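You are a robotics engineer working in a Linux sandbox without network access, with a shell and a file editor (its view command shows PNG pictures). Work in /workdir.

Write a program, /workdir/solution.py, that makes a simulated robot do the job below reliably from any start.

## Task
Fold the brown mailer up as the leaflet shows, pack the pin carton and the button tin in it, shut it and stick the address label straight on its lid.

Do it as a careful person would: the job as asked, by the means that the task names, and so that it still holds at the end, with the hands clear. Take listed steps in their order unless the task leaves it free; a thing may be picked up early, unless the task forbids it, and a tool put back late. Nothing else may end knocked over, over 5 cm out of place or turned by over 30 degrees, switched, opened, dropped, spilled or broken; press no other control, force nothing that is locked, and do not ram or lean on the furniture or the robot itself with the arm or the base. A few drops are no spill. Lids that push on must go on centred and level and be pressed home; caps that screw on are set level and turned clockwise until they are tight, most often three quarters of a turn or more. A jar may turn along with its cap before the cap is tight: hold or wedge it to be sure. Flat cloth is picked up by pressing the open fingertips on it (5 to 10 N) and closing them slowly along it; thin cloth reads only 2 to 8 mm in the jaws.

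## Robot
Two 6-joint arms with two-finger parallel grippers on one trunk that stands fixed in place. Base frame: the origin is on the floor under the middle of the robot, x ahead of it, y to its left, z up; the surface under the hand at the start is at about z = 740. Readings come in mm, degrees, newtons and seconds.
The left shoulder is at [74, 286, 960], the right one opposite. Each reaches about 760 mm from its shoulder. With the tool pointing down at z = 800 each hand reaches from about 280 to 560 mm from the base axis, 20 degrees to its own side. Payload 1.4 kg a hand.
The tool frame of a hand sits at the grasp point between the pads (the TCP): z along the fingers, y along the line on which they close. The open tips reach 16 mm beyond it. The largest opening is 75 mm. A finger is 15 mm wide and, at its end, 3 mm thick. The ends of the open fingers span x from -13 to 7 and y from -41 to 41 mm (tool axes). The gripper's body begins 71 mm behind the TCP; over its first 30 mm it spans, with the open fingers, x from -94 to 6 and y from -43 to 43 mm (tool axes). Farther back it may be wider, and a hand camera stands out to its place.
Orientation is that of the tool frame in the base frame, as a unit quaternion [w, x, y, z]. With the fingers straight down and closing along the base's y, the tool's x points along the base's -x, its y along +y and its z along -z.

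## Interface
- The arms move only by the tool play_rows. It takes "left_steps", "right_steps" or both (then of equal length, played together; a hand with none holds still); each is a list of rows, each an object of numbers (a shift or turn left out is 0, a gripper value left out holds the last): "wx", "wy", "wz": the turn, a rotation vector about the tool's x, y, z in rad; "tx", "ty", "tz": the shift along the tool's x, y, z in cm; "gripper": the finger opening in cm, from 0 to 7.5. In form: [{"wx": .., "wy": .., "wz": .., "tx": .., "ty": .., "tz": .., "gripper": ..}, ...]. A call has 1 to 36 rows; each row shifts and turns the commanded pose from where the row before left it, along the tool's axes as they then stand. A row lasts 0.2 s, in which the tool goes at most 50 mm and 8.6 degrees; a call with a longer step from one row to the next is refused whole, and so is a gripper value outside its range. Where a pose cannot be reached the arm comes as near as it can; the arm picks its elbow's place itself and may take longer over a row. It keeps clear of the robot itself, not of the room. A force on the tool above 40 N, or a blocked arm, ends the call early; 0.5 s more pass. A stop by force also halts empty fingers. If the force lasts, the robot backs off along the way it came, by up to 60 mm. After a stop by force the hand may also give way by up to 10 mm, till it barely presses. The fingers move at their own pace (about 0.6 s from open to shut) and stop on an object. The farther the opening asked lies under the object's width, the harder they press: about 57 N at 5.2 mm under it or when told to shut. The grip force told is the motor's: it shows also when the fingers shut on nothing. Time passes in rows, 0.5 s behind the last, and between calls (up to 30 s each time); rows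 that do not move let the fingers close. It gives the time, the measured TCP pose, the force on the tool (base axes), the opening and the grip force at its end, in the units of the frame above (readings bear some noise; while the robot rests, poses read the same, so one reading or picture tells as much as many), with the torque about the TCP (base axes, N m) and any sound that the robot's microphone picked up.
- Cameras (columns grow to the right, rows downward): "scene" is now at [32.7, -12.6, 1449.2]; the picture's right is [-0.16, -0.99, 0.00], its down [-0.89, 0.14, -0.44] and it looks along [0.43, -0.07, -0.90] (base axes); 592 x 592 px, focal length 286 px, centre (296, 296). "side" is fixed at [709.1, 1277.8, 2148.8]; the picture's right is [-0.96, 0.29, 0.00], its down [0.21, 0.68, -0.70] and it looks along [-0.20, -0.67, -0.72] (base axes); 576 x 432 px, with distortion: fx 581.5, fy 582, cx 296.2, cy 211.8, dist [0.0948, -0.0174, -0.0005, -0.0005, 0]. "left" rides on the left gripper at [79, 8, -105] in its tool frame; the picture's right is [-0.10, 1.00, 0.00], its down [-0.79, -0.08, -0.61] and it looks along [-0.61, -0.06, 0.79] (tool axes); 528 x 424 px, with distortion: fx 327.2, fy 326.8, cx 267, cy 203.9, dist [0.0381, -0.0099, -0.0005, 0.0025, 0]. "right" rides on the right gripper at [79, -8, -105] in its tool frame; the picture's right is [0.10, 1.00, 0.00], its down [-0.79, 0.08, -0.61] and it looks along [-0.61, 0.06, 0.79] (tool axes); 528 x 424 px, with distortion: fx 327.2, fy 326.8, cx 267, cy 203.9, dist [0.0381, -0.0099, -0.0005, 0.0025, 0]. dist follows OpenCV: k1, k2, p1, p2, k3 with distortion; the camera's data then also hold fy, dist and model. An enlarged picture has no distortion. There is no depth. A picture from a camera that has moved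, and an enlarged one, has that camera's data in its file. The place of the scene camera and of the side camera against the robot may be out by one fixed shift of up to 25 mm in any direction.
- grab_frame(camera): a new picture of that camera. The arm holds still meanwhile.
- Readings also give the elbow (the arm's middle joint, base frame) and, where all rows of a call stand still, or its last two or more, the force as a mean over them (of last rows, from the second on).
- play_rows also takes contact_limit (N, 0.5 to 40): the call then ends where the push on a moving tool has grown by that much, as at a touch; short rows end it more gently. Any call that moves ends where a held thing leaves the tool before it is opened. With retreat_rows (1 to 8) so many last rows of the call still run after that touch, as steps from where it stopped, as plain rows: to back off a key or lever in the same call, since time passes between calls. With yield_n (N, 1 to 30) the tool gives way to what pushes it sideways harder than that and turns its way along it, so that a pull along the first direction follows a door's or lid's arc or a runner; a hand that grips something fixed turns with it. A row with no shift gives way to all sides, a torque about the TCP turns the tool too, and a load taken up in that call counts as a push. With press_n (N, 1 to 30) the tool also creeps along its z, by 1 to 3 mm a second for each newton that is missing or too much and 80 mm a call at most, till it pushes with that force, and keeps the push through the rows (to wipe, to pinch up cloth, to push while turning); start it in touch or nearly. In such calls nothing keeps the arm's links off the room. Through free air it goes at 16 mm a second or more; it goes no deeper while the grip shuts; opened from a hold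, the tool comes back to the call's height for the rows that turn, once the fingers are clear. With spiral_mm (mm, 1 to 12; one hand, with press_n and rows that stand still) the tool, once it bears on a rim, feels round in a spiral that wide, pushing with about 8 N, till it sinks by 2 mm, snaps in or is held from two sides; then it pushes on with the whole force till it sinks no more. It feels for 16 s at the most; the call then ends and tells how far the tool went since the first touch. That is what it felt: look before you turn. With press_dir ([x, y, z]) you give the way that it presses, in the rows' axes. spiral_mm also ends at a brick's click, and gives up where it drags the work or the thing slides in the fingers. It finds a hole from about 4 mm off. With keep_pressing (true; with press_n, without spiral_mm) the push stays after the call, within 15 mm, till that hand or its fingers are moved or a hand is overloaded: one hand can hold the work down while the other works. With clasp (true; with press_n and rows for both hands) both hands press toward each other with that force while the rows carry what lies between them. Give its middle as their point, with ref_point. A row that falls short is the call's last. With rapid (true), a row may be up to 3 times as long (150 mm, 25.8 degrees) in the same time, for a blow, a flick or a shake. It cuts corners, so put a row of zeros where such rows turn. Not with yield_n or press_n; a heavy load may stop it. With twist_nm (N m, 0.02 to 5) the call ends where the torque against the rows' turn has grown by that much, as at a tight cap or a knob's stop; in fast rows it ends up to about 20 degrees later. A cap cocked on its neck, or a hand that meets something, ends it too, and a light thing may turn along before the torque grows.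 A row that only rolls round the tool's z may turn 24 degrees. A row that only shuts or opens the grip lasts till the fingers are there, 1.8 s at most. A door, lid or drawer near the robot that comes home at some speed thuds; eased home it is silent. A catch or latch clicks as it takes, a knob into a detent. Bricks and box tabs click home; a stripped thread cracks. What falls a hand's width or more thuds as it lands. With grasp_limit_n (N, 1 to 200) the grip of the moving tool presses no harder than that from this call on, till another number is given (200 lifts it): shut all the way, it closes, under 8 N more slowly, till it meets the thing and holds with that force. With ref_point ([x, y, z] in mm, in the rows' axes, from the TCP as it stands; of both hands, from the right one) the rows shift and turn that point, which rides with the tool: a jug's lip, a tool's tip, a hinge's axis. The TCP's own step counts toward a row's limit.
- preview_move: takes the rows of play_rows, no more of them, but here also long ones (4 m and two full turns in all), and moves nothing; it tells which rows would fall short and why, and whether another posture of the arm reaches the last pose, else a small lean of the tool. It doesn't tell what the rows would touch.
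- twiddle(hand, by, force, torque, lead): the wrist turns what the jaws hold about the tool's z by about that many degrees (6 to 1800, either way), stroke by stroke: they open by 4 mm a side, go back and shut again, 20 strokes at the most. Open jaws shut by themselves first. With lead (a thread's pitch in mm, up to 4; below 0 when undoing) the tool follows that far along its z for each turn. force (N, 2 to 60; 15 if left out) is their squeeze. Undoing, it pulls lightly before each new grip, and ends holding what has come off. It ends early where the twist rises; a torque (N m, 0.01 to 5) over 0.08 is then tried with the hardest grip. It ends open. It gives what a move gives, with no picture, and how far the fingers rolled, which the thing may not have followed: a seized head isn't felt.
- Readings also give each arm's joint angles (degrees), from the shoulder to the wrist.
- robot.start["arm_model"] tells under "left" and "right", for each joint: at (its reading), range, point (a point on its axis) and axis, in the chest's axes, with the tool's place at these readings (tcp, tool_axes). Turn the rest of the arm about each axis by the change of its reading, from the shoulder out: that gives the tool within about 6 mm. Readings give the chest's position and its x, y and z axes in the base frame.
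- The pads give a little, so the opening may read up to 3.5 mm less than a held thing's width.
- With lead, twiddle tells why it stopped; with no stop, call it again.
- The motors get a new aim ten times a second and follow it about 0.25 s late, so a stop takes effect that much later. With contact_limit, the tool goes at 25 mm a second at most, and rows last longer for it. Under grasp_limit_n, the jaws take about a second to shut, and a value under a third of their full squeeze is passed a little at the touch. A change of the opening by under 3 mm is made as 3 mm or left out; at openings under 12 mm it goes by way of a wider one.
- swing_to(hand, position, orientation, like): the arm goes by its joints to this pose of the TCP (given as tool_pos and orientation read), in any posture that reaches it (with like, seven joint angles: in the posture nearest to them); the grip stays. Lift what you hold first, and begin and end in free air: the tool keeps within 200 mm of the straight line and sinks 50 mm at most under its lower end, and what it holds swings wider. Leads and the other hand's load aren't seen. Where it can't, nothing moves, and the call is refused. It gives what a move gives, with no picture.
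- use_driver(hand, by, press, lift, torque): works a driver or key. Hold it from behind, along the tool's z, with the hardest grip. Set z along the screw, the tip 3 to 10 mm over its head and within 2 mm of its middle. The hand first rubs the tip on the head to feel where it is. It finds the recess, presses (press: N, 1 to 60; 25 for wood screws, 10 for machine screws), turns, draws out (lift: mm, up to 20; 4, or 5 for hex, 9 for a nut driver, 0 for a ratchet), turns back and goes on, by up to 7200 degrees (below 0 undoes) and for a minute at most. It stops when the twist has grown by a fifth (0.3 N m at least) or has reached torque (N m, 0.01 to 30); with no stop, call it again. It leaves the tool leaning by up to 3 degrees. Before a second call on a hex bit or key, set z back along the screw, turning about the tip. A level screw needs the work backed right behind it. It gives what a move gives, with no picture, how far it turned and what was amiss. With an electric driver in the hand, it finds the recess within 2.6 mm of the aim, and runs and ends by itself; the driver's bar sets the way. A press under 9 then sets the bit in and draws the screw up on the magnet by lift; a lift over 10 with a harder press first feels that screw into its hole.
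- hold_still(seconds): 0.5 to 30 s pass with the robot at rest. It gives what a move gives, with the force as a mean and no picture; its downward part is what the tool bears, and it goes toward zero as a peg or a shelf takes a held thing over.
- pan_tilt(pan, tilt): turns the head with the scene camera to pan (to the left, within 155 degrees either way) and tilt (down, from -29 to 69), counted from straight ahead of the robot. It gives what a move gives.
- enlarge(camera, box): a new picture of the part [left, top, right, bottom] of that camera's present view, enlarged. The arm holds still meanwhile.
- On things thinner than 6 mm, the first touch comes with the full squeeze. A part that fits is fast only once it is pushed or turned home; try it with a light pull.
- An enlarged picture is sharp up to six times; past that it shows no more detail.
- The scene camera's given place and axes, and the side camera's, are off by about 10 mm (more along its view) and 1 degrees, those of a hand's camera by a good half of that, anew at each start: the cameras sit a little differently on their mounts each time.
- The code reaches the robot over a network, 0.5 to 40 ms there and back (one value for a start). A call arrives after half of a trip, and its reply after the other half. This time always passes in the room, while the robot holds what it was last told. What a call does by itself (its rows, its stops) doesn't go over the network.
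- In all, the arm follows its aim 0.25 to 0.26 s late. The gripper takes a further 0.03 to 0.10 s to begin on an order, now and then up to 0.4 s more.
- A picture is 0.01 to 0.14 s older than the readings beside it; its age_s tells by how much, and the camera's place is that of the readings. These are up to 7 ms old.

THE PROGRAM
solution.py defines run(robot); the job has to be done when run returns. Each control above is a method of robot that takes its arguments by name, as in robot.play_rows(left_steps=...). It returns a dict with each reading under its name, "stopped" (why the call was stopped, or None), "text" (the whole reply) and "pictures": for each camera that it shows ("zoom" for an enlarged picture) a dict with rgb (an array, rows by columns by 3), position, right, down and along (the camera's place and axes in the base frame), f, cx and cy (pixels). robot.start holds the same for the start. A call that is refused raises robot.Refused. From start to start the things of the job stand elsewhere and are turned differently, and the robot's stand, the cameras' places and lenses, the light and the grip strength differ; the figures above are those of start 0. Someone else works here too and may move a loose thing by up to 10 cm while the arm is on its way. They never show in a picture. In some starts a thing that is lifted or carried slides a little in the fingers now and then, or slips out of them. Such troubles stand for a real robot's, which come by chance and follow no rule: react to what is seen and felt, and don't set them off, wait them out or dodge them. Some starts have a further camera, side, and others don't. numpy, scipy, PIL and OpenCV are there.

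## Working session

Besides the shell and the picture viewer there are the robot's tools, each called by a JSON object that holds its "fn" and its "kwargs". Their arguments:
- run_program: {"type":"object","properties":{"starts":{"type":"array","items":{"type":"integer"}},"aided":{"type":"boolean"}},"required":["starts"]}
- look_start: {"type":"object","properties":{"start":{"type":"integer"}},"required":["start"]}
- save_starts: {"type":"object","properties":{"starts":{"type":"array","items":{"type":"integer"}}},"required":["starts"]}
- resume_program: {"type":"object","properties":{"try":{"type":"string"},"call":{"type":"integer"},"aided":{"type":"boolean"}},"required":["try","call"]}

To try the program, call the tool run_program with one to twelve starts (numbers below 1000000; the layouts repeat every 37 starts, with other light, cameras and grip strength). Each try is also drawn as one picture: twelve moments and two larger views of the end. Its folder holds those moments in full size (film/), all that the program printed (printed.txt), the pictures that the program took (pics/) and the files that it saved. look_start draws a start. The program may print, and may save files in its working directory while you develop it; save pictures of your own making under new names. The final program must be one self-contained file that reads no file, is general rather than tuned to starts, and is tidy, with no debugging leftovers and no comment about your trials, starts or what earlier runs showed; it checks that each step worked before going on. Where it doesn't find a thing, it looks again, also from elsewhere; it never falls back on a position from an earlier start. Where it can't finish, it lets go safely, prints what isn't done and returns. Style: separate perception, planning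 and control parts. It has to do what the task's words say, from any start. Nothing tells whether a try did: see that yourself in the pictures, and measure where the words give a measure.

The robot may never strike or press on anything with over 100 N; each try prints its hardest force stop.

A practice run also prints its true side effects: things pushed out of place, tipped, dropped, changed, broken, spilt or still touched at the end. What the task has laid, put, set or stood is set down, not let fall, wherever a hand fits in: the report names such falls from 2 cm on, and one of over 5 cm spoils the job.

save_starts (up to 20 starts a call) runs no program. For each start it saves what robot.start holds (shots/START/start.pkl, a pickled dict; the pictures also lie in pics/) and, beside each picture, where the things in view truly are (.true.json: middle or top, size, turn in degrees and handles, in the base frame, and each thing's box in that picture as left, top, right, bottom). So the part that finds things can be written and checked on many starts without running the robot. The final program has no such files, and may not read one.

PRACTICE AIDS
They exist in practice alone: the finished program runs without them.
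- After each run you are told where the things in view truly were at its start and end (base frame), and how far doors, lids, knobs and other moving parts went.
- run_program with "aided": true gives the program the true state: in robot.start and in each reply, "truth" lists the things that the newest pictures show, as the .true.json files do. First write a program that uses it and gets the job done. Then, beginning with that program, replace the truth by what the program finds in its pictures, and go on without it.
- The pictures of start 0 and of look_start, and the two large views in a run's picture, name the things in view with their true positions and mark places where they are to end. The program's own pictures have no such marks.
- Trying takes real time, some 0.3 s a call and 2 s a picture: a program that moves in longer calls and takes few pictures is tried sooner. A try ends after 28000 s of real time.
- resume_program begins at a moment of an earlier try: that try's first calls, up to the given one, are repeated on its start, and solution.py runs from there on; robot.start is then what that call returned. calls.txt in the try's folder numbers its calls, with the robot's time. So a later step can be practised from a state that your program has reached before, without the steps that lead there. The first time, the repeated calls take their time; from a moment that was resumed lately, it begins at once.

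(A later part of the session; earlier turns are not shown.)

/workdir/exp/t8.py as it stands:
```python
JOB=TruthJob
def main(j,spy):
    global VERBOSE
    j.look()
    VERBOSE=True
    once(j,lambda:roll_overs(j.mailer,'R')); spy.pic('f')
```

```bash
cd /workdir && ls && wc -l src/*.py dev/*.py exp/t8.py && cat mk.sh && cat src/a_geom.py
```

```text
__pycache__
dev
exp
mk.sh
old
pics
runs
shots
solution.py
src
start0
  284 src/a_geom.py
  119 src/b_model.py
  306 src/d_plan.py
  235 src/e_strokes.py
  121 src/f_control.py
   99 src/g_job.py
   47 dev/flat.py
  113 dev/h.py
   67 dev/lib.py
   15 dev/mont.py
    6 exp/t8.py
 1412 total
#!/bin/bash
# mk.sh exp/file [run call]
cd /workdir; cat src/*.py dev/h.py ${2:+runs/$2/ck$3.txt} $1 > solution.py; python3 -m py_compile solution.py
from collections import namedtuple
from functools import cached_property
from itertools import groupby, product

import cv2
import numpy as np
from scipy.ndimage import map_coordinates
from scipy.optimize import least_squares
from scipy.sparse import coo_matrix
from scipy.sparse.csgraph import dijkstra
from scipy.spatial.transform import Rotation

HANDS = ("left", "right")
EX, EY, EZ = np.eye(3)


class Trouble(Exception):
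    """A step could not be done."""


# =========================================================================== geometry

def rot(vector):
    """Rotation matrices of rotation vectors (rad)."""
    vector = np.asarray(vector, float)
    if vector.ndim == 1:
        return cv2.Rodrigues(vector)[0]
    return Rotation.from_rotvec(vector.reshape(-1, 3)).as_matrix().reshape(vector.shape + (3,))


def rotvec(matrix):
    return Rotation.from_matrix(matrix[:3, :3]).as_rotvec()


def turn(axis, degrees):
    return rot(np.radians(degrees)[..., None] * np.asarray(axis, float))


def frame(position=(0, 0, 0), rotation=np.eye(3)):
    T = np.zeros(np.broadcast_shapes(np.shape(position)[:-1], np.shape(rotation)[:-2]) + (4, 4))
    T[..., :3, :3], T[..., :3, 3], T[..., 3, 3] = rotation, position, 1
    return T


def small_frame(six):
    """Frame of a rotation vector followed by a shift."""
    return frame(six[3:], rot(six[:3]))


def level_frame(place, z):
    """Frames of places (x, y, yaw) at a height."""
    place = np.asarray(place, float)
    return frame(place * [1, 1, 0] + z * EZ, turn(EZ, place[..., 2]))


def inverse(T):
    return frame(-T[:3, :3].T @ T[:3, 3], T[:3, :3].T)


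def apply(T, points):
    return np.asarray(points, float) @ T[:3, :3].T + T[:3, 3]


def about(point, axis, degrees):
    """Frame that turns about a line."""
    R = turn(axis, degrees)
    return frame(point - R @ point, R)


def norm(v):
    return np.linalg.norm(v, axis=-1)


def unit(v):
    return v / np.maximum(norm(v)[..., None], 1e-12)


def sind(degrees):
    return np.sin(np.radians(degrees))


def cosd(degrees):
    return np.cos(np.radians(degrees))


def bearing(v):
    return np.degrees(np.arctan2(v[..., 1], v[..., 0]))


def wrap(degrees, period=360):
    return (degrees + period / 2) % period - period / 2


def gap(A, B):
    """Distance (mm) and angle (degrees) between frames."""
    cosine = ((A[..., :3, :3] * B[..., :3, :3]).sum((-1, -2)) - 1) / 2
    return norm(A[..., :3, 3] - B[..., :3, 3]), np.degrees(np.arccos(np.clip(cosine, -1, 1)))


def blend(A, B, share):
    share = np.asarray(share)[..., None]
    step = rotvec(A[:3, :3].T @ B[:3, :3])
    return frame(A[:3, 3] + share * (B[:3, 3] - A[:3, 3]), A[:3, :3] @ rot(step * share))


def between(A, B, mm, degrees):
    """Frames that lead from A to B in steps no longer than given."""
    far, angle = gap(A, B)
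    count = int(max(1, np.ceil(far / mm), np.ceil(angle / degrees)))
    return blend(A, B, np.arange(1, count + 1) / count)


def rectangle(length, width):
    return np.array([[1, -1, 0], [1, 1, 0], [-1, 1, 0], [-1, -1, 0]]) * [length / 2, width / 2, 0]


def along_outline(outline, spacing, trim=0):
    """Points along an anticlockwise outline, and the outward normal at each."""
    points, normals = [], []
    for a, b in zip(outline, np.roll(outline, -1, 0)):
        length = norm(b - a)
        count = int(np.ceil((length - 2 * trim) / spacing))
        for i in range(count):
            points.append(a + unit(b - a) * (trim + (i + 0.5) * (length - 2 * trim) / count))
            normals.append(np.cross(unit(b - a), EZ))
    return np.array(points), np.array(normals)


class Prism:
    """A convex anticlockwise outline with a thickness, placed by a frame at its middle plane."""

    def __init__(self, T, outline, thickness):
        self.T, self.outline, self.thickness = T, outline, thickness
        sides = unit(np.roll(outline, -1, 0) - outline)
        self.normals = np.c_[sides[:, 1], -sides[:, 0]] @ T[:3, :2].T
        self.limits = (self.normals * apply(T, outline)).sum(1)

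    def distance(self, points):
        beside = (points @ self.normals.T - self.limits).max(-1)
        above = np.abs((points - self.T[:3, 3]) @ self.T[:3, 2]) - self.thickness / 2
        return np.hypot(np.maximum(beside, 0), np.maximum(above, 0)) + np.minimum(np.maximum(beside, above), 0)


# =========================================================================== the robot

JOINTS = [0, 1, 3, 4, 5, 6]
LOW, HIGH = np.radians([[-148, -88, 2, -88, 2, -118], [173, 118, 175, 88, 178, 118]])
SHOULDER = np.array([60, -300, 960.0])
UPPER_ARM, FOREARM, CRANK = 264.0, np.hypot(245, 60), np.arctan2(60, 245)
BEAM = Prism(frame([40, 0, 819]), rectangle(244, 800), 86)
TIP = np.array([0, 0, 16.0])


def attitude(heading, pitch=0, roll=0):
    """Tool rotation: fingers down with the body towards heading, tipped forward, rolled about the heading."""
    return turn(EZ, heading) @ turn(EX, roll) @ turn(EY, -pitch) @ np.diag([-1.0, 1, -1])


def tool_at(point, rotation, tip=TIP):
    """Tool frame that puts a point of the tool at a point."""
    return frame(point - rotation @ tip, rotation)


def tool_frame(reply, hand):
    w, x, y, z = reply[hand + "_orientation"]
    return frame(reply[hand + "_tool_pos"], Rotation.from_quat([x, y, z, w]).as_matrix())


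def linkage(q, side):
    """Tool frames of joint angles, and a point on and the direction of each joint's axis."""
    q1, q2, q3, q4, q5, q6 = np.moveaxis(q, -1, 0)[..., None]
    out, across = np.cos(q1) * EX + np.sin(q1) * EY, np.cos(q1) * EY - np.sin(q1) * EX

    def leaning(angle):
        return np.cos(angle) * EZ + np.sin(angle) * out

    shoulder = SHOULDER + 20 * out
    elbow = shoulder + UPPER_ARM * leaning(q2)
    cuff = elbow + FOREARM * leaning(q2 + q3 - CRANK)
    ahead, below = leaning(q2 + q3 + q4), leaning(q2 + q3 + q4 + np.pi / 2)
    wrist = cuff + 74 * ahead
    z = np.sin(q5) * ahead + np.cos(q5) * across
    x = np.cos(q6) * below + np.sin(q6) * np.cross(z, below)
    mirror = np.array([1, -side, 1.0])
    T = frame((wrist + 166.3 * z + 44 * x) * mirror,
              np.stack([x * mirror, np.cross(z * mirror, x * mirror), z * mirror], -1))
    points = np.stack([SHOULDER + 0 * out, shoulder, elbow, cuff, wrist - 39.5 * below, wrist + 35.3 * z], -2)
    axes = np.stack([EZ + 0 * out, across, across, across, below, z], -2)
    return T, points * mirror, axes * mirror * -side


def joint_angles(T, side):
    """Joint angles of tool frames, and how many degrees they keep from the arm's limits."""
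    mirror = np.array([1, -side, 1.0])
    x, z = T[..., :3, 0] * mirror, T[..., :3, 2] * mirror
    wrist = T[..., :3, 3] * mirror - 166.3 * z - 44 * x - SHOULDER
    q1 = np.arctan2(wrist[..., 1], wrist[..., 0])
    c, s = np.cos(q1), np.sin(q1)
    dip = np.arctan2(-z[..., 2], z[..., 0] * c + z[..., 1] * s)
    q5 = np.arccos(np.clip(z[..., 1] * c - z[..., 0] * s, -1, 1))
    below = -np.stack([np.sin(dip) * c, np.sin(dip) * s, np.cos(dip)], -1)
    q6 = np.arctan2((np.cross(z, below) * x).sum(-1), (below * x).sum(-1))
    out, up = norm(wrist[..., :2]) - 20 - 74 * np.cos(dip), wrist[..., 2] + 74 * np.sin(dip)
    bend = np.arccos(np.clip((out ** 2 + up ** 2 - UPPER_ARM ** 2 - FOREARM ** 2) / (2 * UPPER_ARM * FOREARM), -1, 1))
    q2 = np.arctan2(out, up) - np.arctan2(FOREARM * np.sin(bend), UPPER_ARM + FOREARM * np.cos(bend))
    q = np.stack([q1, q2, bend + CRANK, dip - q2 - bend - CRANK + np.pi / 2, q5, q6], -1)
    return q, np.degrees(np.minimum(np.minimum(q - LOW, HIGH - q).min(-1), bend - 0.3))


class Arm:
    """One arm: where its tool truly is for given joint readings, as far as that has been measured."""

    PLAY = np.radians([0.09, 0.07, 0.02, 0.03, 0.08, 0.08])
    FLEX = np.radians([0, 0.081, -0.022, 0.313, 0.176, 0])
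    WRIST_PLAY = np.radians([0, 0, 0, 0.15, 0, 0])
    GAIN = np.radians([0.12, -0.28, 0.07, 0.1, -0.21, 0.03])
    MIDDLE = np.radians([40, 35, 75, 60, 90, 0])
    LEAN = about(1000 * EZ, EY, -0.8)
    WEIGHTS = np.triu(np.ones((6, 5)), -1) * np.array([1.47, 0.98, 0.47, 0.4, 0.7]) * 9.81e-3

    # Balls (x, y, z, radius) in the tool frame that stand for one shut finger and for the rest of the hand.
    FINGER = np.array([(x, radius, z, radius) for z, radius, back, count in
                       ((14, 2, -6, 2), (4, 3, -14, 3), (-7, 4, -23, 3), (-20, 6.5, -33, 3), (-36, 10, -45, 3),
                        (-56, 14, -58, 3)) for x in np.linspace(back, 7 - radius, count)])
    PALM = np.array([(x, y, -86, 16) for x in (-80, -56, -32, -8) for y in (-29, 0, 29)]
                    + [(-44, 0, -125, 36), (15, 0, -122, 12), (45, 0, -118, 12), (84, 0, -112, 25)], float)
    RADII = np.r_[FINGER[:, 3].repeat(2), PALM[:, 3], 36, 42, 50, 45, 50, 50, 50]
    BEHIND_FINGERS, WHOLE = slice(2 * len(FINGER), None), slice(None)

    def __init__(self, start, hand):
        self.hand = hand
        self.side = 1 if hand == "left" else -1
        self.shoulder = SHOULDER * [1, -self.side, 1]
        self.offsets, self.mount_error, self.shift = np.zeros(6), np.zeros(6), np.zeros(3)
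        self.q = joint_angles(tool_frame(start, hand), self.side)[0]
        self.aim = self.q.copy()
        self.way = np.zeros(6)
        self.opening = start[hand + "_gripper_width"]

    def strain(self, q):
        """How far the joints lie from their readings through the gears' error and the arm's weight."""
        T, points, axes = linkage(q, self.side)
        hand = (T @ [-40, 0, -90, 1])[..., None, :3]
        centres = np.concatenate([(points[..., 1:4, :] + points[..., 2:5, :]) / 2, points[..., 5:, :], hand], -2)
        levers = self.WEIGHTS @ centres - self.WEIGHTS.sum(1)[:, None] * points
        load = levers[..., 0] * axes[..., 1] - levers[..., 1] * axes[..., 0]
        return self.FLEX * load + self.WRIST_PLAY * np.tanh(load / 0.05) + self.GAIN * (q - self.MIDDLE)

    def pose_at(self, q, way=0):
        true = q + self.strain(q) - self.PLAY * way + self.offsets
        return frame(self.shift) @ self.LEAN @ linkage(true, self.side)[0]

    @property
    def pose(self):
        return self.pose_at(self.q, self.way)

    @property
    def aimed(self):
        return self.pose_at(self.aim)

    def reach(self, goals, exact=True):
        """Joint readings at which the tool is truly at the goals, and the degrees left to the arm's limits."""
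        q = joint_angles(inverse(frame(self.shift) @ self.LEAN) @ goals, self.side)[0]
        straight = q[..., 2] - CRANK - 0.3
        q = q - self.offsets
        if exact:
            q = q - self.strain(q)
        return q, np.degrees(np.minimum(np.minimum(q - LOW, HIGH - q).min(-1), straight))

    @classmethod
    def hand_balls(cls, T, opening):
        finger = cls.FINGER[:, :3] + np.broadcast_to(opening, len(T))[:, None, None] / 2 * EY
        palm = np.broadcast_to(cls.PALM[:, :3], (len(T), len(cls.PALM), 3))
        fingers = np.stack([finger, finger * [1, -1, 1]], 2).reshape(len(T), -1, 3)
        return np.concatenate([fingers, palm], 1) @ T[:, :3, :3].transpose(0, 2, 1) + T[:, None, :3, 3]

    def balls(self, q, opening):
        """Centres of the balls of RADII for rows of joint readings."""
        T, points, axes = linkage(np.atleast_2d(q) + self.offsets, self.side)
        elbow, cuff, outward = points[:, 2], points[:, 3], self.side * axes[:, 4]
        wrist, motor = points[:, 4] - 39.5 * outward, points[:, 4] + 26 * outward
        links = [wrist, motor] + [cuff + (elbow - cuff) * i / 4 for i in range(5)]
        balls = np.concatenate([self.hand_balls(T, opening), np.stack(links, 1)], 1)
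        return apply(frame(self.shift) @ self.LEAN, balls)
```

```bash
cd /workdir && cat src/b_model.py src/d_plan.py
```

```text
# =========================================================================== the things of the job

TABLE = 740.0
TABLE_FRICTION = 0.35
CARD = 2.8
CREASE_SPRING = 0.0115  # N mm for each degree and each mm of a crease's length


def mirrored(half):
    return half + [(-x, y) for x, y in reversed(half)]


def blank_panels():
    """The flat blank, x to its right and y to its back: name -> (parent, point on the crease, outward, outline)."""
    panels = {
        "base": (None, (0, 0), (0, 1), mirrored([(93.3, -54), (93.3, 54)])),
        "front": ("base", (0, -54), (0, -1),
                  mirrored([(3, -101), (8, -104), (11, -111.6), (89.9, -111.6), (89.9, -54)])),
        "back": ("base", (0, 54), (0, 1), mirrored([(89.9, 54), (89.9, 112)])),
        "lid": ("back", (0, 112), (0, 1), mirrored([(82.3, 112), (82.3, 216.6)])),
        "tuck": ("lid", (0, 216.6), (0, 1),
                 mirrored([(77.5, 216.6), (77.5, 247), (75.7, 256), (70.5, 263.5), (63, 267.5), (55, 268.7)])),
    }
    ear = [(89.9, 57.6), (137, 57.6), (140.3, 61), (140.3, 95), (115, 108.7), (89.9, 110.2)]
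    for letter, s in (("R", 1), ("L", -1)):
        sided = {
            "outer": ("base", (93.3, 0), [(93.3, -55.6), (151.2, -55.6), (151.2, 55.6), (93.3, 55.6)]),
            "top": ("outer" + letter, (151.2, 0), [(151.2, -51.5), (158.1, -51.3), (158.1, 51.3), (151.2, 51.5)]),
            "inner": ("top" + letter, (158.1, 0), [(158.1, -51.3), (215.2, -49), (215.2, 49), (158.1, 51.3)]),
            "back_ear": ("back", (89.9, 83), ear),
            "front_ear": ("front", (89.9, -83), [(x, -y) for x, y in reversed(ear)]),
            "wing": ("lid", (82.3, 164), [(82.3, 115.5), (92, 117.1), (100, 121.1), (108, 127.3), (118, 138.6),
                                          (131.4, 158), (131.4, 193.3), (82.3, 210.6)]),
        }
        for name, (parent, (x, y), outline) in sided.items():
            panels[name + letter] = (parent, (s * x, y), (s, 0), [(s * a, b) for a, b in outline][::s])
    return {name: (parent, np.r_[point, 0.0], np.r_[outward, 0.0], np.c_[outline, np.zeros(len(outline))])
            for name, (parent, point, outward, outline) in panels.items()}


PANELS = blank_panels()
HULLS = {name: outline[cv2.convexHull(outline[:, :2].astype(np.float32), returnPoints=False).ravel()]
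         for name, (_, _, _, outline) in PANELS.items()}


def hanging_on(name):
    """A panel and all that turn with it."""
    return [name] + [each for child in PANELS if PANELS[child][0] == name for each in hanging_on(child)]


def crease_length(name):
    _, _, outward, outline = PANELS[name]
    return np.ptp(outline @ np.cross(outward, EZ))


def side_panels(letter):
    return [name + letter for name in ("outer", "top", "inner", "front_ear", "back_ear")]


class Mailer:
    """Where the mailer lies (x, y, yaw) and how far each crease is folded (degrees).

    Beside the creases, heel is how far the base is tipped to its right, and rear how far to its back.
    """

    def __init__(self, place, **folds):
        self.place = np.array(place, float)
        self.folds = {**dict.fromkeys([*PANELS, "heel", "rear"], 0.0), **folds}
        self.base = level_frame(self.place, TABLE + CARD / 2)
        self.known = {"base": about(93.3 * np.sign(self["heel"]) * EX, EY, self["heel"]) @ about(54 * EY, -EX, self["rear"])}

    def __getitem__(self, name):
        return self.folds[name]

    def but(self, place=None, **folds):
        return Mailer(self.place if place is None else place, **{**self.folds, **folds})

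    def towards(self, other, count):
        """Shapes that lead in equal steps to another one."""
        return [self.but(**{name: self[name] + (other[name] - self[name]) * (i + 1) / count for name in self.folds})
                for i in range(count)]

    def slope(self, name):
        """Degrees between a panel and the table."""
        return np.degrees(np.arccos(np.clip(self.folded(name)[2, 2], -1, 1)))

    def folded(self, name):
        """Frame that takes a panel's points from the flat blank to where they are against the base."""
        if name not in self.known:
            parent, point, outward, _ = PANELS[name]
            self.known[name] = self.folded(parent) @ about(point, [outward[1], -outward[0], 0], self[name])
        return self.known[name]

    def crease(self, name):
        """Frame on a panel's crease, against the base: x along it, y where the panel lies unfolded, z inward."""
        parent, point, outward, _ = PANELS[name]
        return self.folded(parent) @ frame(point, np.c_[[outward[1], -outward[0], 0], outward, EZ])

    @cached_property
    def solids(self):
        return [Prism(self.folded(name), HULLS[name], CARD) for name in PANELS]

    def lies_flat(self, name):
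        return np.abs(apply(self.folded(name), HULLS[name])[:, 2]).max() < 8


class World:
    """What is known of the table and of the things on it."""

    def __init__(self):
        self.mailer = None
        self.things = {}
        self.edge = np.array([1, 0, -330.0])

    def on_table(self, points):
        """How far points lie behind the table's near edge."""
        return points[..., :2] @ self.edge[:2] + self.edge[2]


# =========================================================================== planning: room and reach

Step = namedtuple("Step", "pose opening pace wait squeeze force foot exact shape",
                  defaults=(15, 0, 200, None, TIP, False, None))
Step.__doc__ = """A tool pose, reached at pace (mm a row) and kept for wait (s).

The tool exerts force with its point foot; shape is the mailer as it then is.
"""
Plan = namedtuple("Plan", "arm stroke helper hold")


class Stroke:
    """What one hand does, against the mailer's base: it comes to the first step, works, and leaves."""

    def __init__(self, work, leave, footing=(), touches=(), merit=0):
        self.work, self.leave, self.touches, self.merit = work, leave, touches, merit
        self.steps = work + leave
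        self.footing = np.reshape(footing, (-1, 3))
        self.poses = np.array([step.pose for step in self.steps])
        self.openings = np.array([step.opening for step in self.steps], float)

    def room(self, balls, mailer):
        """Least room between an arm's balls at each step and those panels that they are not to touch."""
        shapes, least = [step.shape or mailer for step in self.steps], 500
        for shape in set(shapes):
            rows = balls[[each is shape for each in shapes]]
            spared = [solid for name, solid in zip(PANELS, shape.solids)
                      if name not in self.touches and not shape.lies_flat(name)]
            least = min(least, clearance(rows, shape.solids, Arm.BEHIND_FINGERS).min(), clearance(rows, spared).min())
        return least


def roomy(strokes, mailer, least=2):
    """Those strokes in which the hand keeps clear of the mailer; more room is a merit."""
    kept = []
    for stroke in strokes:
        room = stroke.room(Arm.hand_balls(stroke.poses, stroke.openings), mailer)
        if room >= least:
            stroke.merit += 2 * min(room, 10) + min(room, 22)
            kept.append(stroke)
    return kept


def clearance(balls, solids, part=Arm.WHOLE):
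    """For each row of an arm's balls, the room between them and the nearest solid."""
    room = np.full(len(balls), 500.0)
    for solid in solids:
        room = np.minimum(room, (solid.distance(balls[:, part]) - Arm.RADII[:balls.shape[1]][part]).min(1))
    return room


def apart(balls, others):
    """For each row of an arm's balls, the room between them and the other arm."""
    squares = (balls ** 2).sum(-1)[..., None] + (others ** 2).sum(-1) - 2 * balls @ others.T
    return (np.sqrt(np.abs(squares)) - Arm.RADII[:, None] - Arm.RADII).min((1, 2))


def height(balls, part):
    return (balls[:, part, 2] - Arm.RADII[part]).min(1) - TABLE


def sweep(arm, start, end, mm=40, degrees=7):
    """Rows of a straight move in joint space."""
    T = linkage(np.linspace(start, end, 21), arm.side)[0]
    far, angle = gap(T[:-1], T[1:])
    count = int(max(1, np.ceil(20 * max(far.max() / mm, angle.max() / degrees))))
    return np.linspace(start, end, count + 1)[1:]


class Planner:
    """Chooses hands, strokes, ways through free air, and places for the mailer."""

    HANDY = np.array([430, 0, -90])  # the place of the mailer that suits both hands best

    def __init__(self, world, arms):
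        self.world, self.arms = world, arms
        self.random = np.random.default_rng(0)

    def other(self, arm):
        return next(each for each in self.arms if each is not arm)

    def room(self, balls, spare=()):
        """Room of an arm's balls from the robot's body and the things beside the mailer."""
        things = [solid for name, solid in self.world.things.items() if name not in spare]
        return clearance(balls, things + [BEAM])

    def path(self, arm, goal, opening, load=None):
        """Rows that take an arm through free air to the joint readings goal; load holds points of what it carries."""
        other, mailer = self.other(arm), self.world.mailer
        others = other.balls(other.aim, other.opening)[0]

        def room(rows):
            balls = arm.balls(rows, opening)
            rooms = [self.room(balls), apart(balls, others) - 10, height(balls, Arm.WHOLE)]
            if mailer:
                rooms.append(clearance(apply(inverse(mailer.base), balls), mailer.solids))
            if load is not None:
                carried = np.array([apply(T, load) for T in arm.pose_at(rows)])
                rooms += [solid.distance(apply(inverse(mailer.base), carried)).min(1) for solid in mailer.solids]
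                rooms += [solid.distance(carried).min(1) for solid in self.world.things.values()]
            return np.array(rooms), balls[:, 0]

        ends, tips = room(np.array([arm.aim, goal]))

        def free(a, b):
            rows = sweep(arm, a, b, 15, 5)
            left, tip = room(rows)
            needed = np.minimum(25, (ends[:, None] - 3 + 0.1 * norm(tip[:, None] - tips)).min(2))
            return (left >= needed).all()

        if free(arm.aim, goal):
            return sweep(arm, arm.aim, goal)
        nodes = np.vstack([arm.aim, goal, self.stations(arm, goal)])
        lengths = norm((nodes[:, None] - nodes) * [3, 3, 3, 1.5, 1.5, 1]) + 0.2
        checked = set()
        for _ in range(1500):
            cost, before = dijkstra(lengths, indices=1, return_predecessors=True)
            if not np.isfinite(cost[0]):
                break
            route = [0]
            while route[-1] != 1:
                route.append(before[route[-1]])
            for a, b in zip(route, route[1:]):
                if (a, b) not in checked and not free(nodes[a], nodes[b]):
                    lengths[a, b] = lengths[b, a] = 0
                    break
                checked.add((a, b))
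            else:
                return np.vstack([sweep(arm, nodes[a], nodes[b]) for a, b in zip(route, route[1:])])
        raise Trouble(f"no free way for the {arm.hand} arm")

    def stations(self, arm, goal):
        """Postures by way of which an arm may go to goal."""
        ends = arm.pose_at(np.array([arm.aim, goal]))
        poses = [frame(up * EZ) @ T @ frame(-back * EZ) for T in ends
                 for up, back in ((40, 0), (100, 0), (180, 0), (0, 50), (0, 110), (70, 70))]
        for share in self.random.uniform(0, 1, 50):
            T = arm.pose_at(arm.aim + share * (goal - arm.aim))
            poses.append(frame(self.random.uniform([-130, -150, 0], [100, 150, 220])) @ T)
        rows, slack = arm.reach(np.array(poses))
        return np.vstack([rows[slack > 3], self.parked(arm)])

    @staticmethod
    def parked(arm):
        return arm.reach(frame([250, 440 * arm.side, 1010], attitude(15 * arm.side)))[0]

    @staticmethod
    def slack(arm, stroke, bases):
        """Degrees that an arm keeps from its limits in a stroke, for each frame of the mailer's base."""
        rows, slack = arm.reach(bases[:, None] @ stroke.poses, exact=False)
        jumps = np.abs(np.diff(rows, axis=1)).max((1, 2)) > 1.3
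        return np.where(jumps, -1, slack.min(1))

    def try_stroke(self, arm, stroke, base, margin, spare=()):
        """The arm's balls through a stroke, or None if it would run into something."""
        if (self.world.on_table(apply(base, stroke.footing)) < 8 + margin).any():
            return None
        balls = arm.balls(arm.reach(base @ stroke.poses, exact=False)[0], stroke.openings)
        if self.room(balls, spare).min() < 6 + margin or height(balls, Arm.BEHIND_FINGERS).min() < 3:
            return None
        if height(balls, Arm.WHOLE).min() < -5:
            return None
        return balls if stroke.room(apply(inverse(base), balls), self.world.mailer) >= 1 else None

    def choose(self, strokes, holds, bases, margin=0, spare=(), arms=None):
        """The first of the bases at which one of the strokes can be done, and the best plan for it there."""
        def ranked(options):
            pairs = list(product(arms or self.arms, options))
            slack = np.array([self.slack(arm, stroke, bases) for arm, stroke in pairs]).reshape(-1, len(bases))
            merit = np.array([stroke.merit for _, stroke in pairs])[:, None]
            return pairs, np.where(slack > 2.5 + margin / 4, np.minimum(slack, 20) + merit, -np.inf)

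        def fitting(pairs, scores, base):
            for i in np.argsort(-scores)[:np.isfinite(scores).sum()]:
                balls = self.try_stroke(*pairs[i], base, margin, spare)
                if balls is not None:
                    yield (*pairs[i], balls)

        pairs, scores = ranked(strokes)
        indices = np.flatnonzero(np.isfinite(scores).any(0))
        bases, scores = bases[indices], scores[:, indices]
        helping, help_scores = ranked(holds) if holds and len(bases) else (None, None)
        for k, base in enumerate(bases):
            helpers = None
            for arm, stroke, balls in fitting(pairs, scores[:, k], base):
                if not holds:
                    return indices[k], Plan(arm, stroke, None, None)
                if helpers is None:
                    helpers = list(fitting(helping, help_scores[:, k], base))
                pairings = [(apart(balls, others[len(hold.work) - 1]).min(), rank, helper, hold)
                            for rank, (helper, hold, others) in enumerate(helpers) if helper is not arm]
                pairings = [each for each in pairings if each[0] > 18 + margin / 2]
                if pairings:
                    return indices[k], Plan(arm, stroke, *max(pairings, key=lambda p: min(p[0], 70) - p[1] / 2)[2:])
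        return None, None

    def here(self, strokes, holds=(), **options):
        return self.choose(strokes, holds, self.world.mailer.base[None], **options)[1]

    def slides(self, turning):
        """Places to which the mailer can be slid, what it costs to get there, and the place before each."""
        mailer = self.world.mailer
        axes = [np.arange(250, 620, 20), np.arange(-320, 380, 20), np.arange(0, 360, 10.0) if turning else mailer.place[2:]]
        places = np.stack(np.meshgrid(*axes, indexing="ij"), -1)
        index = np.arange(places.size // 3).reshape(places.shape[:3])
        places = places.reshape(-1, 3)
        start = (norm((places - mailer.place)[:, :2]) + abs(wrap(places[:, 2] - mailer.place[2]))).argmin()

        cell, corner = 4, np.array([-100, -800, 0])
        floor = np.stack(np.meshgrid(np.arange(300), np.arange(400), 0, indexing="ij"), -1)[:, :, 0] * cell + corner
        floor = floor + (TABLE + 5) * EZ
        free = np.min([solid.distance(floor) for solid in self.world.things.values()] + [norm(floor[..., :2]) - 60], 0)
        rim = np.vstack([apply(mailer.folded(name), np.vstack([hull, along_outline(hull, 30, 10)[0]]))
                         for name, hull in HULLS.items()])
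        turned = rim @ turn(EZ, axes[2]).transpose(0, 2, 1)
        spots = (places[::len(axes[2]), None, None, :2] + turned[..., :2]).reshape(len(places), -1, 2)
        cells = np.clip(np.round((spots - corner[:2]) / cell).astype(int), 0, [299, 399])
        room = free[cells[..., 0], cells[..., 1]].min(1)
        room = np.minimum(room, np.where(rim[:, 2] > 25, spots[..., 0] - 165, 500).min(1))
        support = np.minimum(self.world.on_table(places), self.world.on_table(spots.mean(1))) - 35
        room = np.minimum(room, support)
        toll = 1 + (np.maximum(30 - room, 0) / 8) ** 2 + 20 * np.maximum(4 - room, 0)

        sources, targets, costs = [], [], []
        for dx, dy, dyaw in product((-1, 0, 1), (-1, 0, 1), (-1, 0, 1) if turning else [0]):
            a = index[max(0, -dx):len(axes[0]) - max(0, dx), max(0, -dy):len(axes[1]) - max(0, dy)].ravel()
            b = np.roll(index, (-dx, -dy, -dyaw), (0, 1, 2)).ravel()[a]
            sources.append(a), targets.append(b)
            costs.append(norm(np.array([20 * dx, 20 * dy, 20 * dyaw])) * (toll[a] + toll[b]) / 2)
        graph = coo_matrix((np.concatenate(costs), (np.concatenate(sources), np.concatenate(targets))))
        cost, before = dijkstra(graph.tocsr(), indices=start, return_predecessors=True)
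        corners = level_frame(places, 0)[:, :2] @ np.c_[HULLS["base"], np.ones(4)].T
        steady = self.world.on_table(corners.transpose(0, 2, 1)).min(1) > 0
        return places, np.where(steady & (room > 10), cost, np.inf), before

    def route(self, strokes, holds=(), turning=False):
        """Places through which the mailer is slid to where one of the strokes can be done."""
        places, cost, before = self.slides(turning)
        cost = cost + 2 * np.hypot(norm(places[:, :2] - self.HANDY[:2]), 2 * wrap(places[:, 2] - self.HANDY[2]))
        order = np.argsort(cost)[:np.isfinite(cost).sum()]
        for margin in (12, 5):
            for first in range(0, len(order), 200):
                chunk = order[first:first + 200]
                found, _ = self.choose(strokes, holds, level_frame(places[chunk], TABLE + CARD / 2), margin)
                if found is not None:
                    nodes = [chunk[found]]
                    while before[nodes[-1]] >= 0:
                        nodes.append(before[nodes[-1]])
                    route = np.vstack([self.world.mailer.place, places[nodes[-2::-1] or nodes]])
                    route[:, 2] = np.unwrap(route[:, 2], period=360)
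                    route[1:-1] = (route[:-2] + 2 * route[1:-1] + route[2:]) / 4
                    return route
        return None

    def drag(self, route, grips):
        """The plan by which one hand slides the mailer as far as it can along a route, and where that ends."""
        if route is None:
            return None
        bases = level_frame(route, TABLE + CARD / 2)
        best, longest = None, min(3, len(route))
        for arm, grip in product(self.arms, grips):
            carry = Stroke(grip.work[-1:], grip.leave, grip.footing, grip.touches)
            slack = np.minimum(self.slack(arm, carry, bases), self.slack(arm, grip, bases[:1]))
            count = np.r_[slack > 3, False].argmin()
            if count + 1 <= longest or self.try_stroke(arm, grip, bases[0], 0) is None:
                continue
            count = next((i for i in range(1, count) if self.try_stroke(arm, carry, bases[i], 0) is None), count)
            score = count + (min(slack[:count].min(), 20) + grip.merit + 50) / 200
            if score > longest:
                best, longest = (arm, grip, count), score
        if best is None:
            return None
        arm, grip, count = best
        holding = grip.work[-1]._replace(pace=10, wait=0)
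        moves = frame((1.5 if holding.force is None else 0) * EZ) @ inverse(bases[0]) @ bases[:count]
        poses = moves @ holding.pose
        work = grip.work + [holding._replace(pose=pose, force=None if holding.force is None else
                                             holding.force + TABLE_FRICTION * norm(holding.force) * unit(way))
                            for pose, way in zip(poses, np.gradient(poses[:, :3, 3], axis=0))]
        work.append(holding._replace(pose=poses[-1]))
        leave = [step._replace(pose=moves[-1] @ step.pose) for step in grip.leave]
        return Plan(arm, Stroke(work, leave), None, None), route[count - 1]

    def shift(self, strokes, holds):
        """A plan that takes the mailer towards where one of the strokes can be done, and the place it leads to.

        Pressing fingertips can slide the mailer but not turn it; for that it is taken by a flap, lifted if need be.
        """
        mailer = self.world.mailer
        route = self.route(strokes, holds, turning=True)
        if route is None:
            return None
        grips = handles(mailer)
        drag = self.drag(route, grips)
        if drag:
            return drag
        for name in EDGES:
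            if mailer[name] <= RAISED:
                more = handles(mailer.but(**{name: RAISED + 2}), [name])
                plan = self.drag(route, more) and self.here(lifts(mailer, name))
                if plan:
                    return plan, mailer.place
                grips += more
        return self.drag(self.route(grips), presses(mailer))
```

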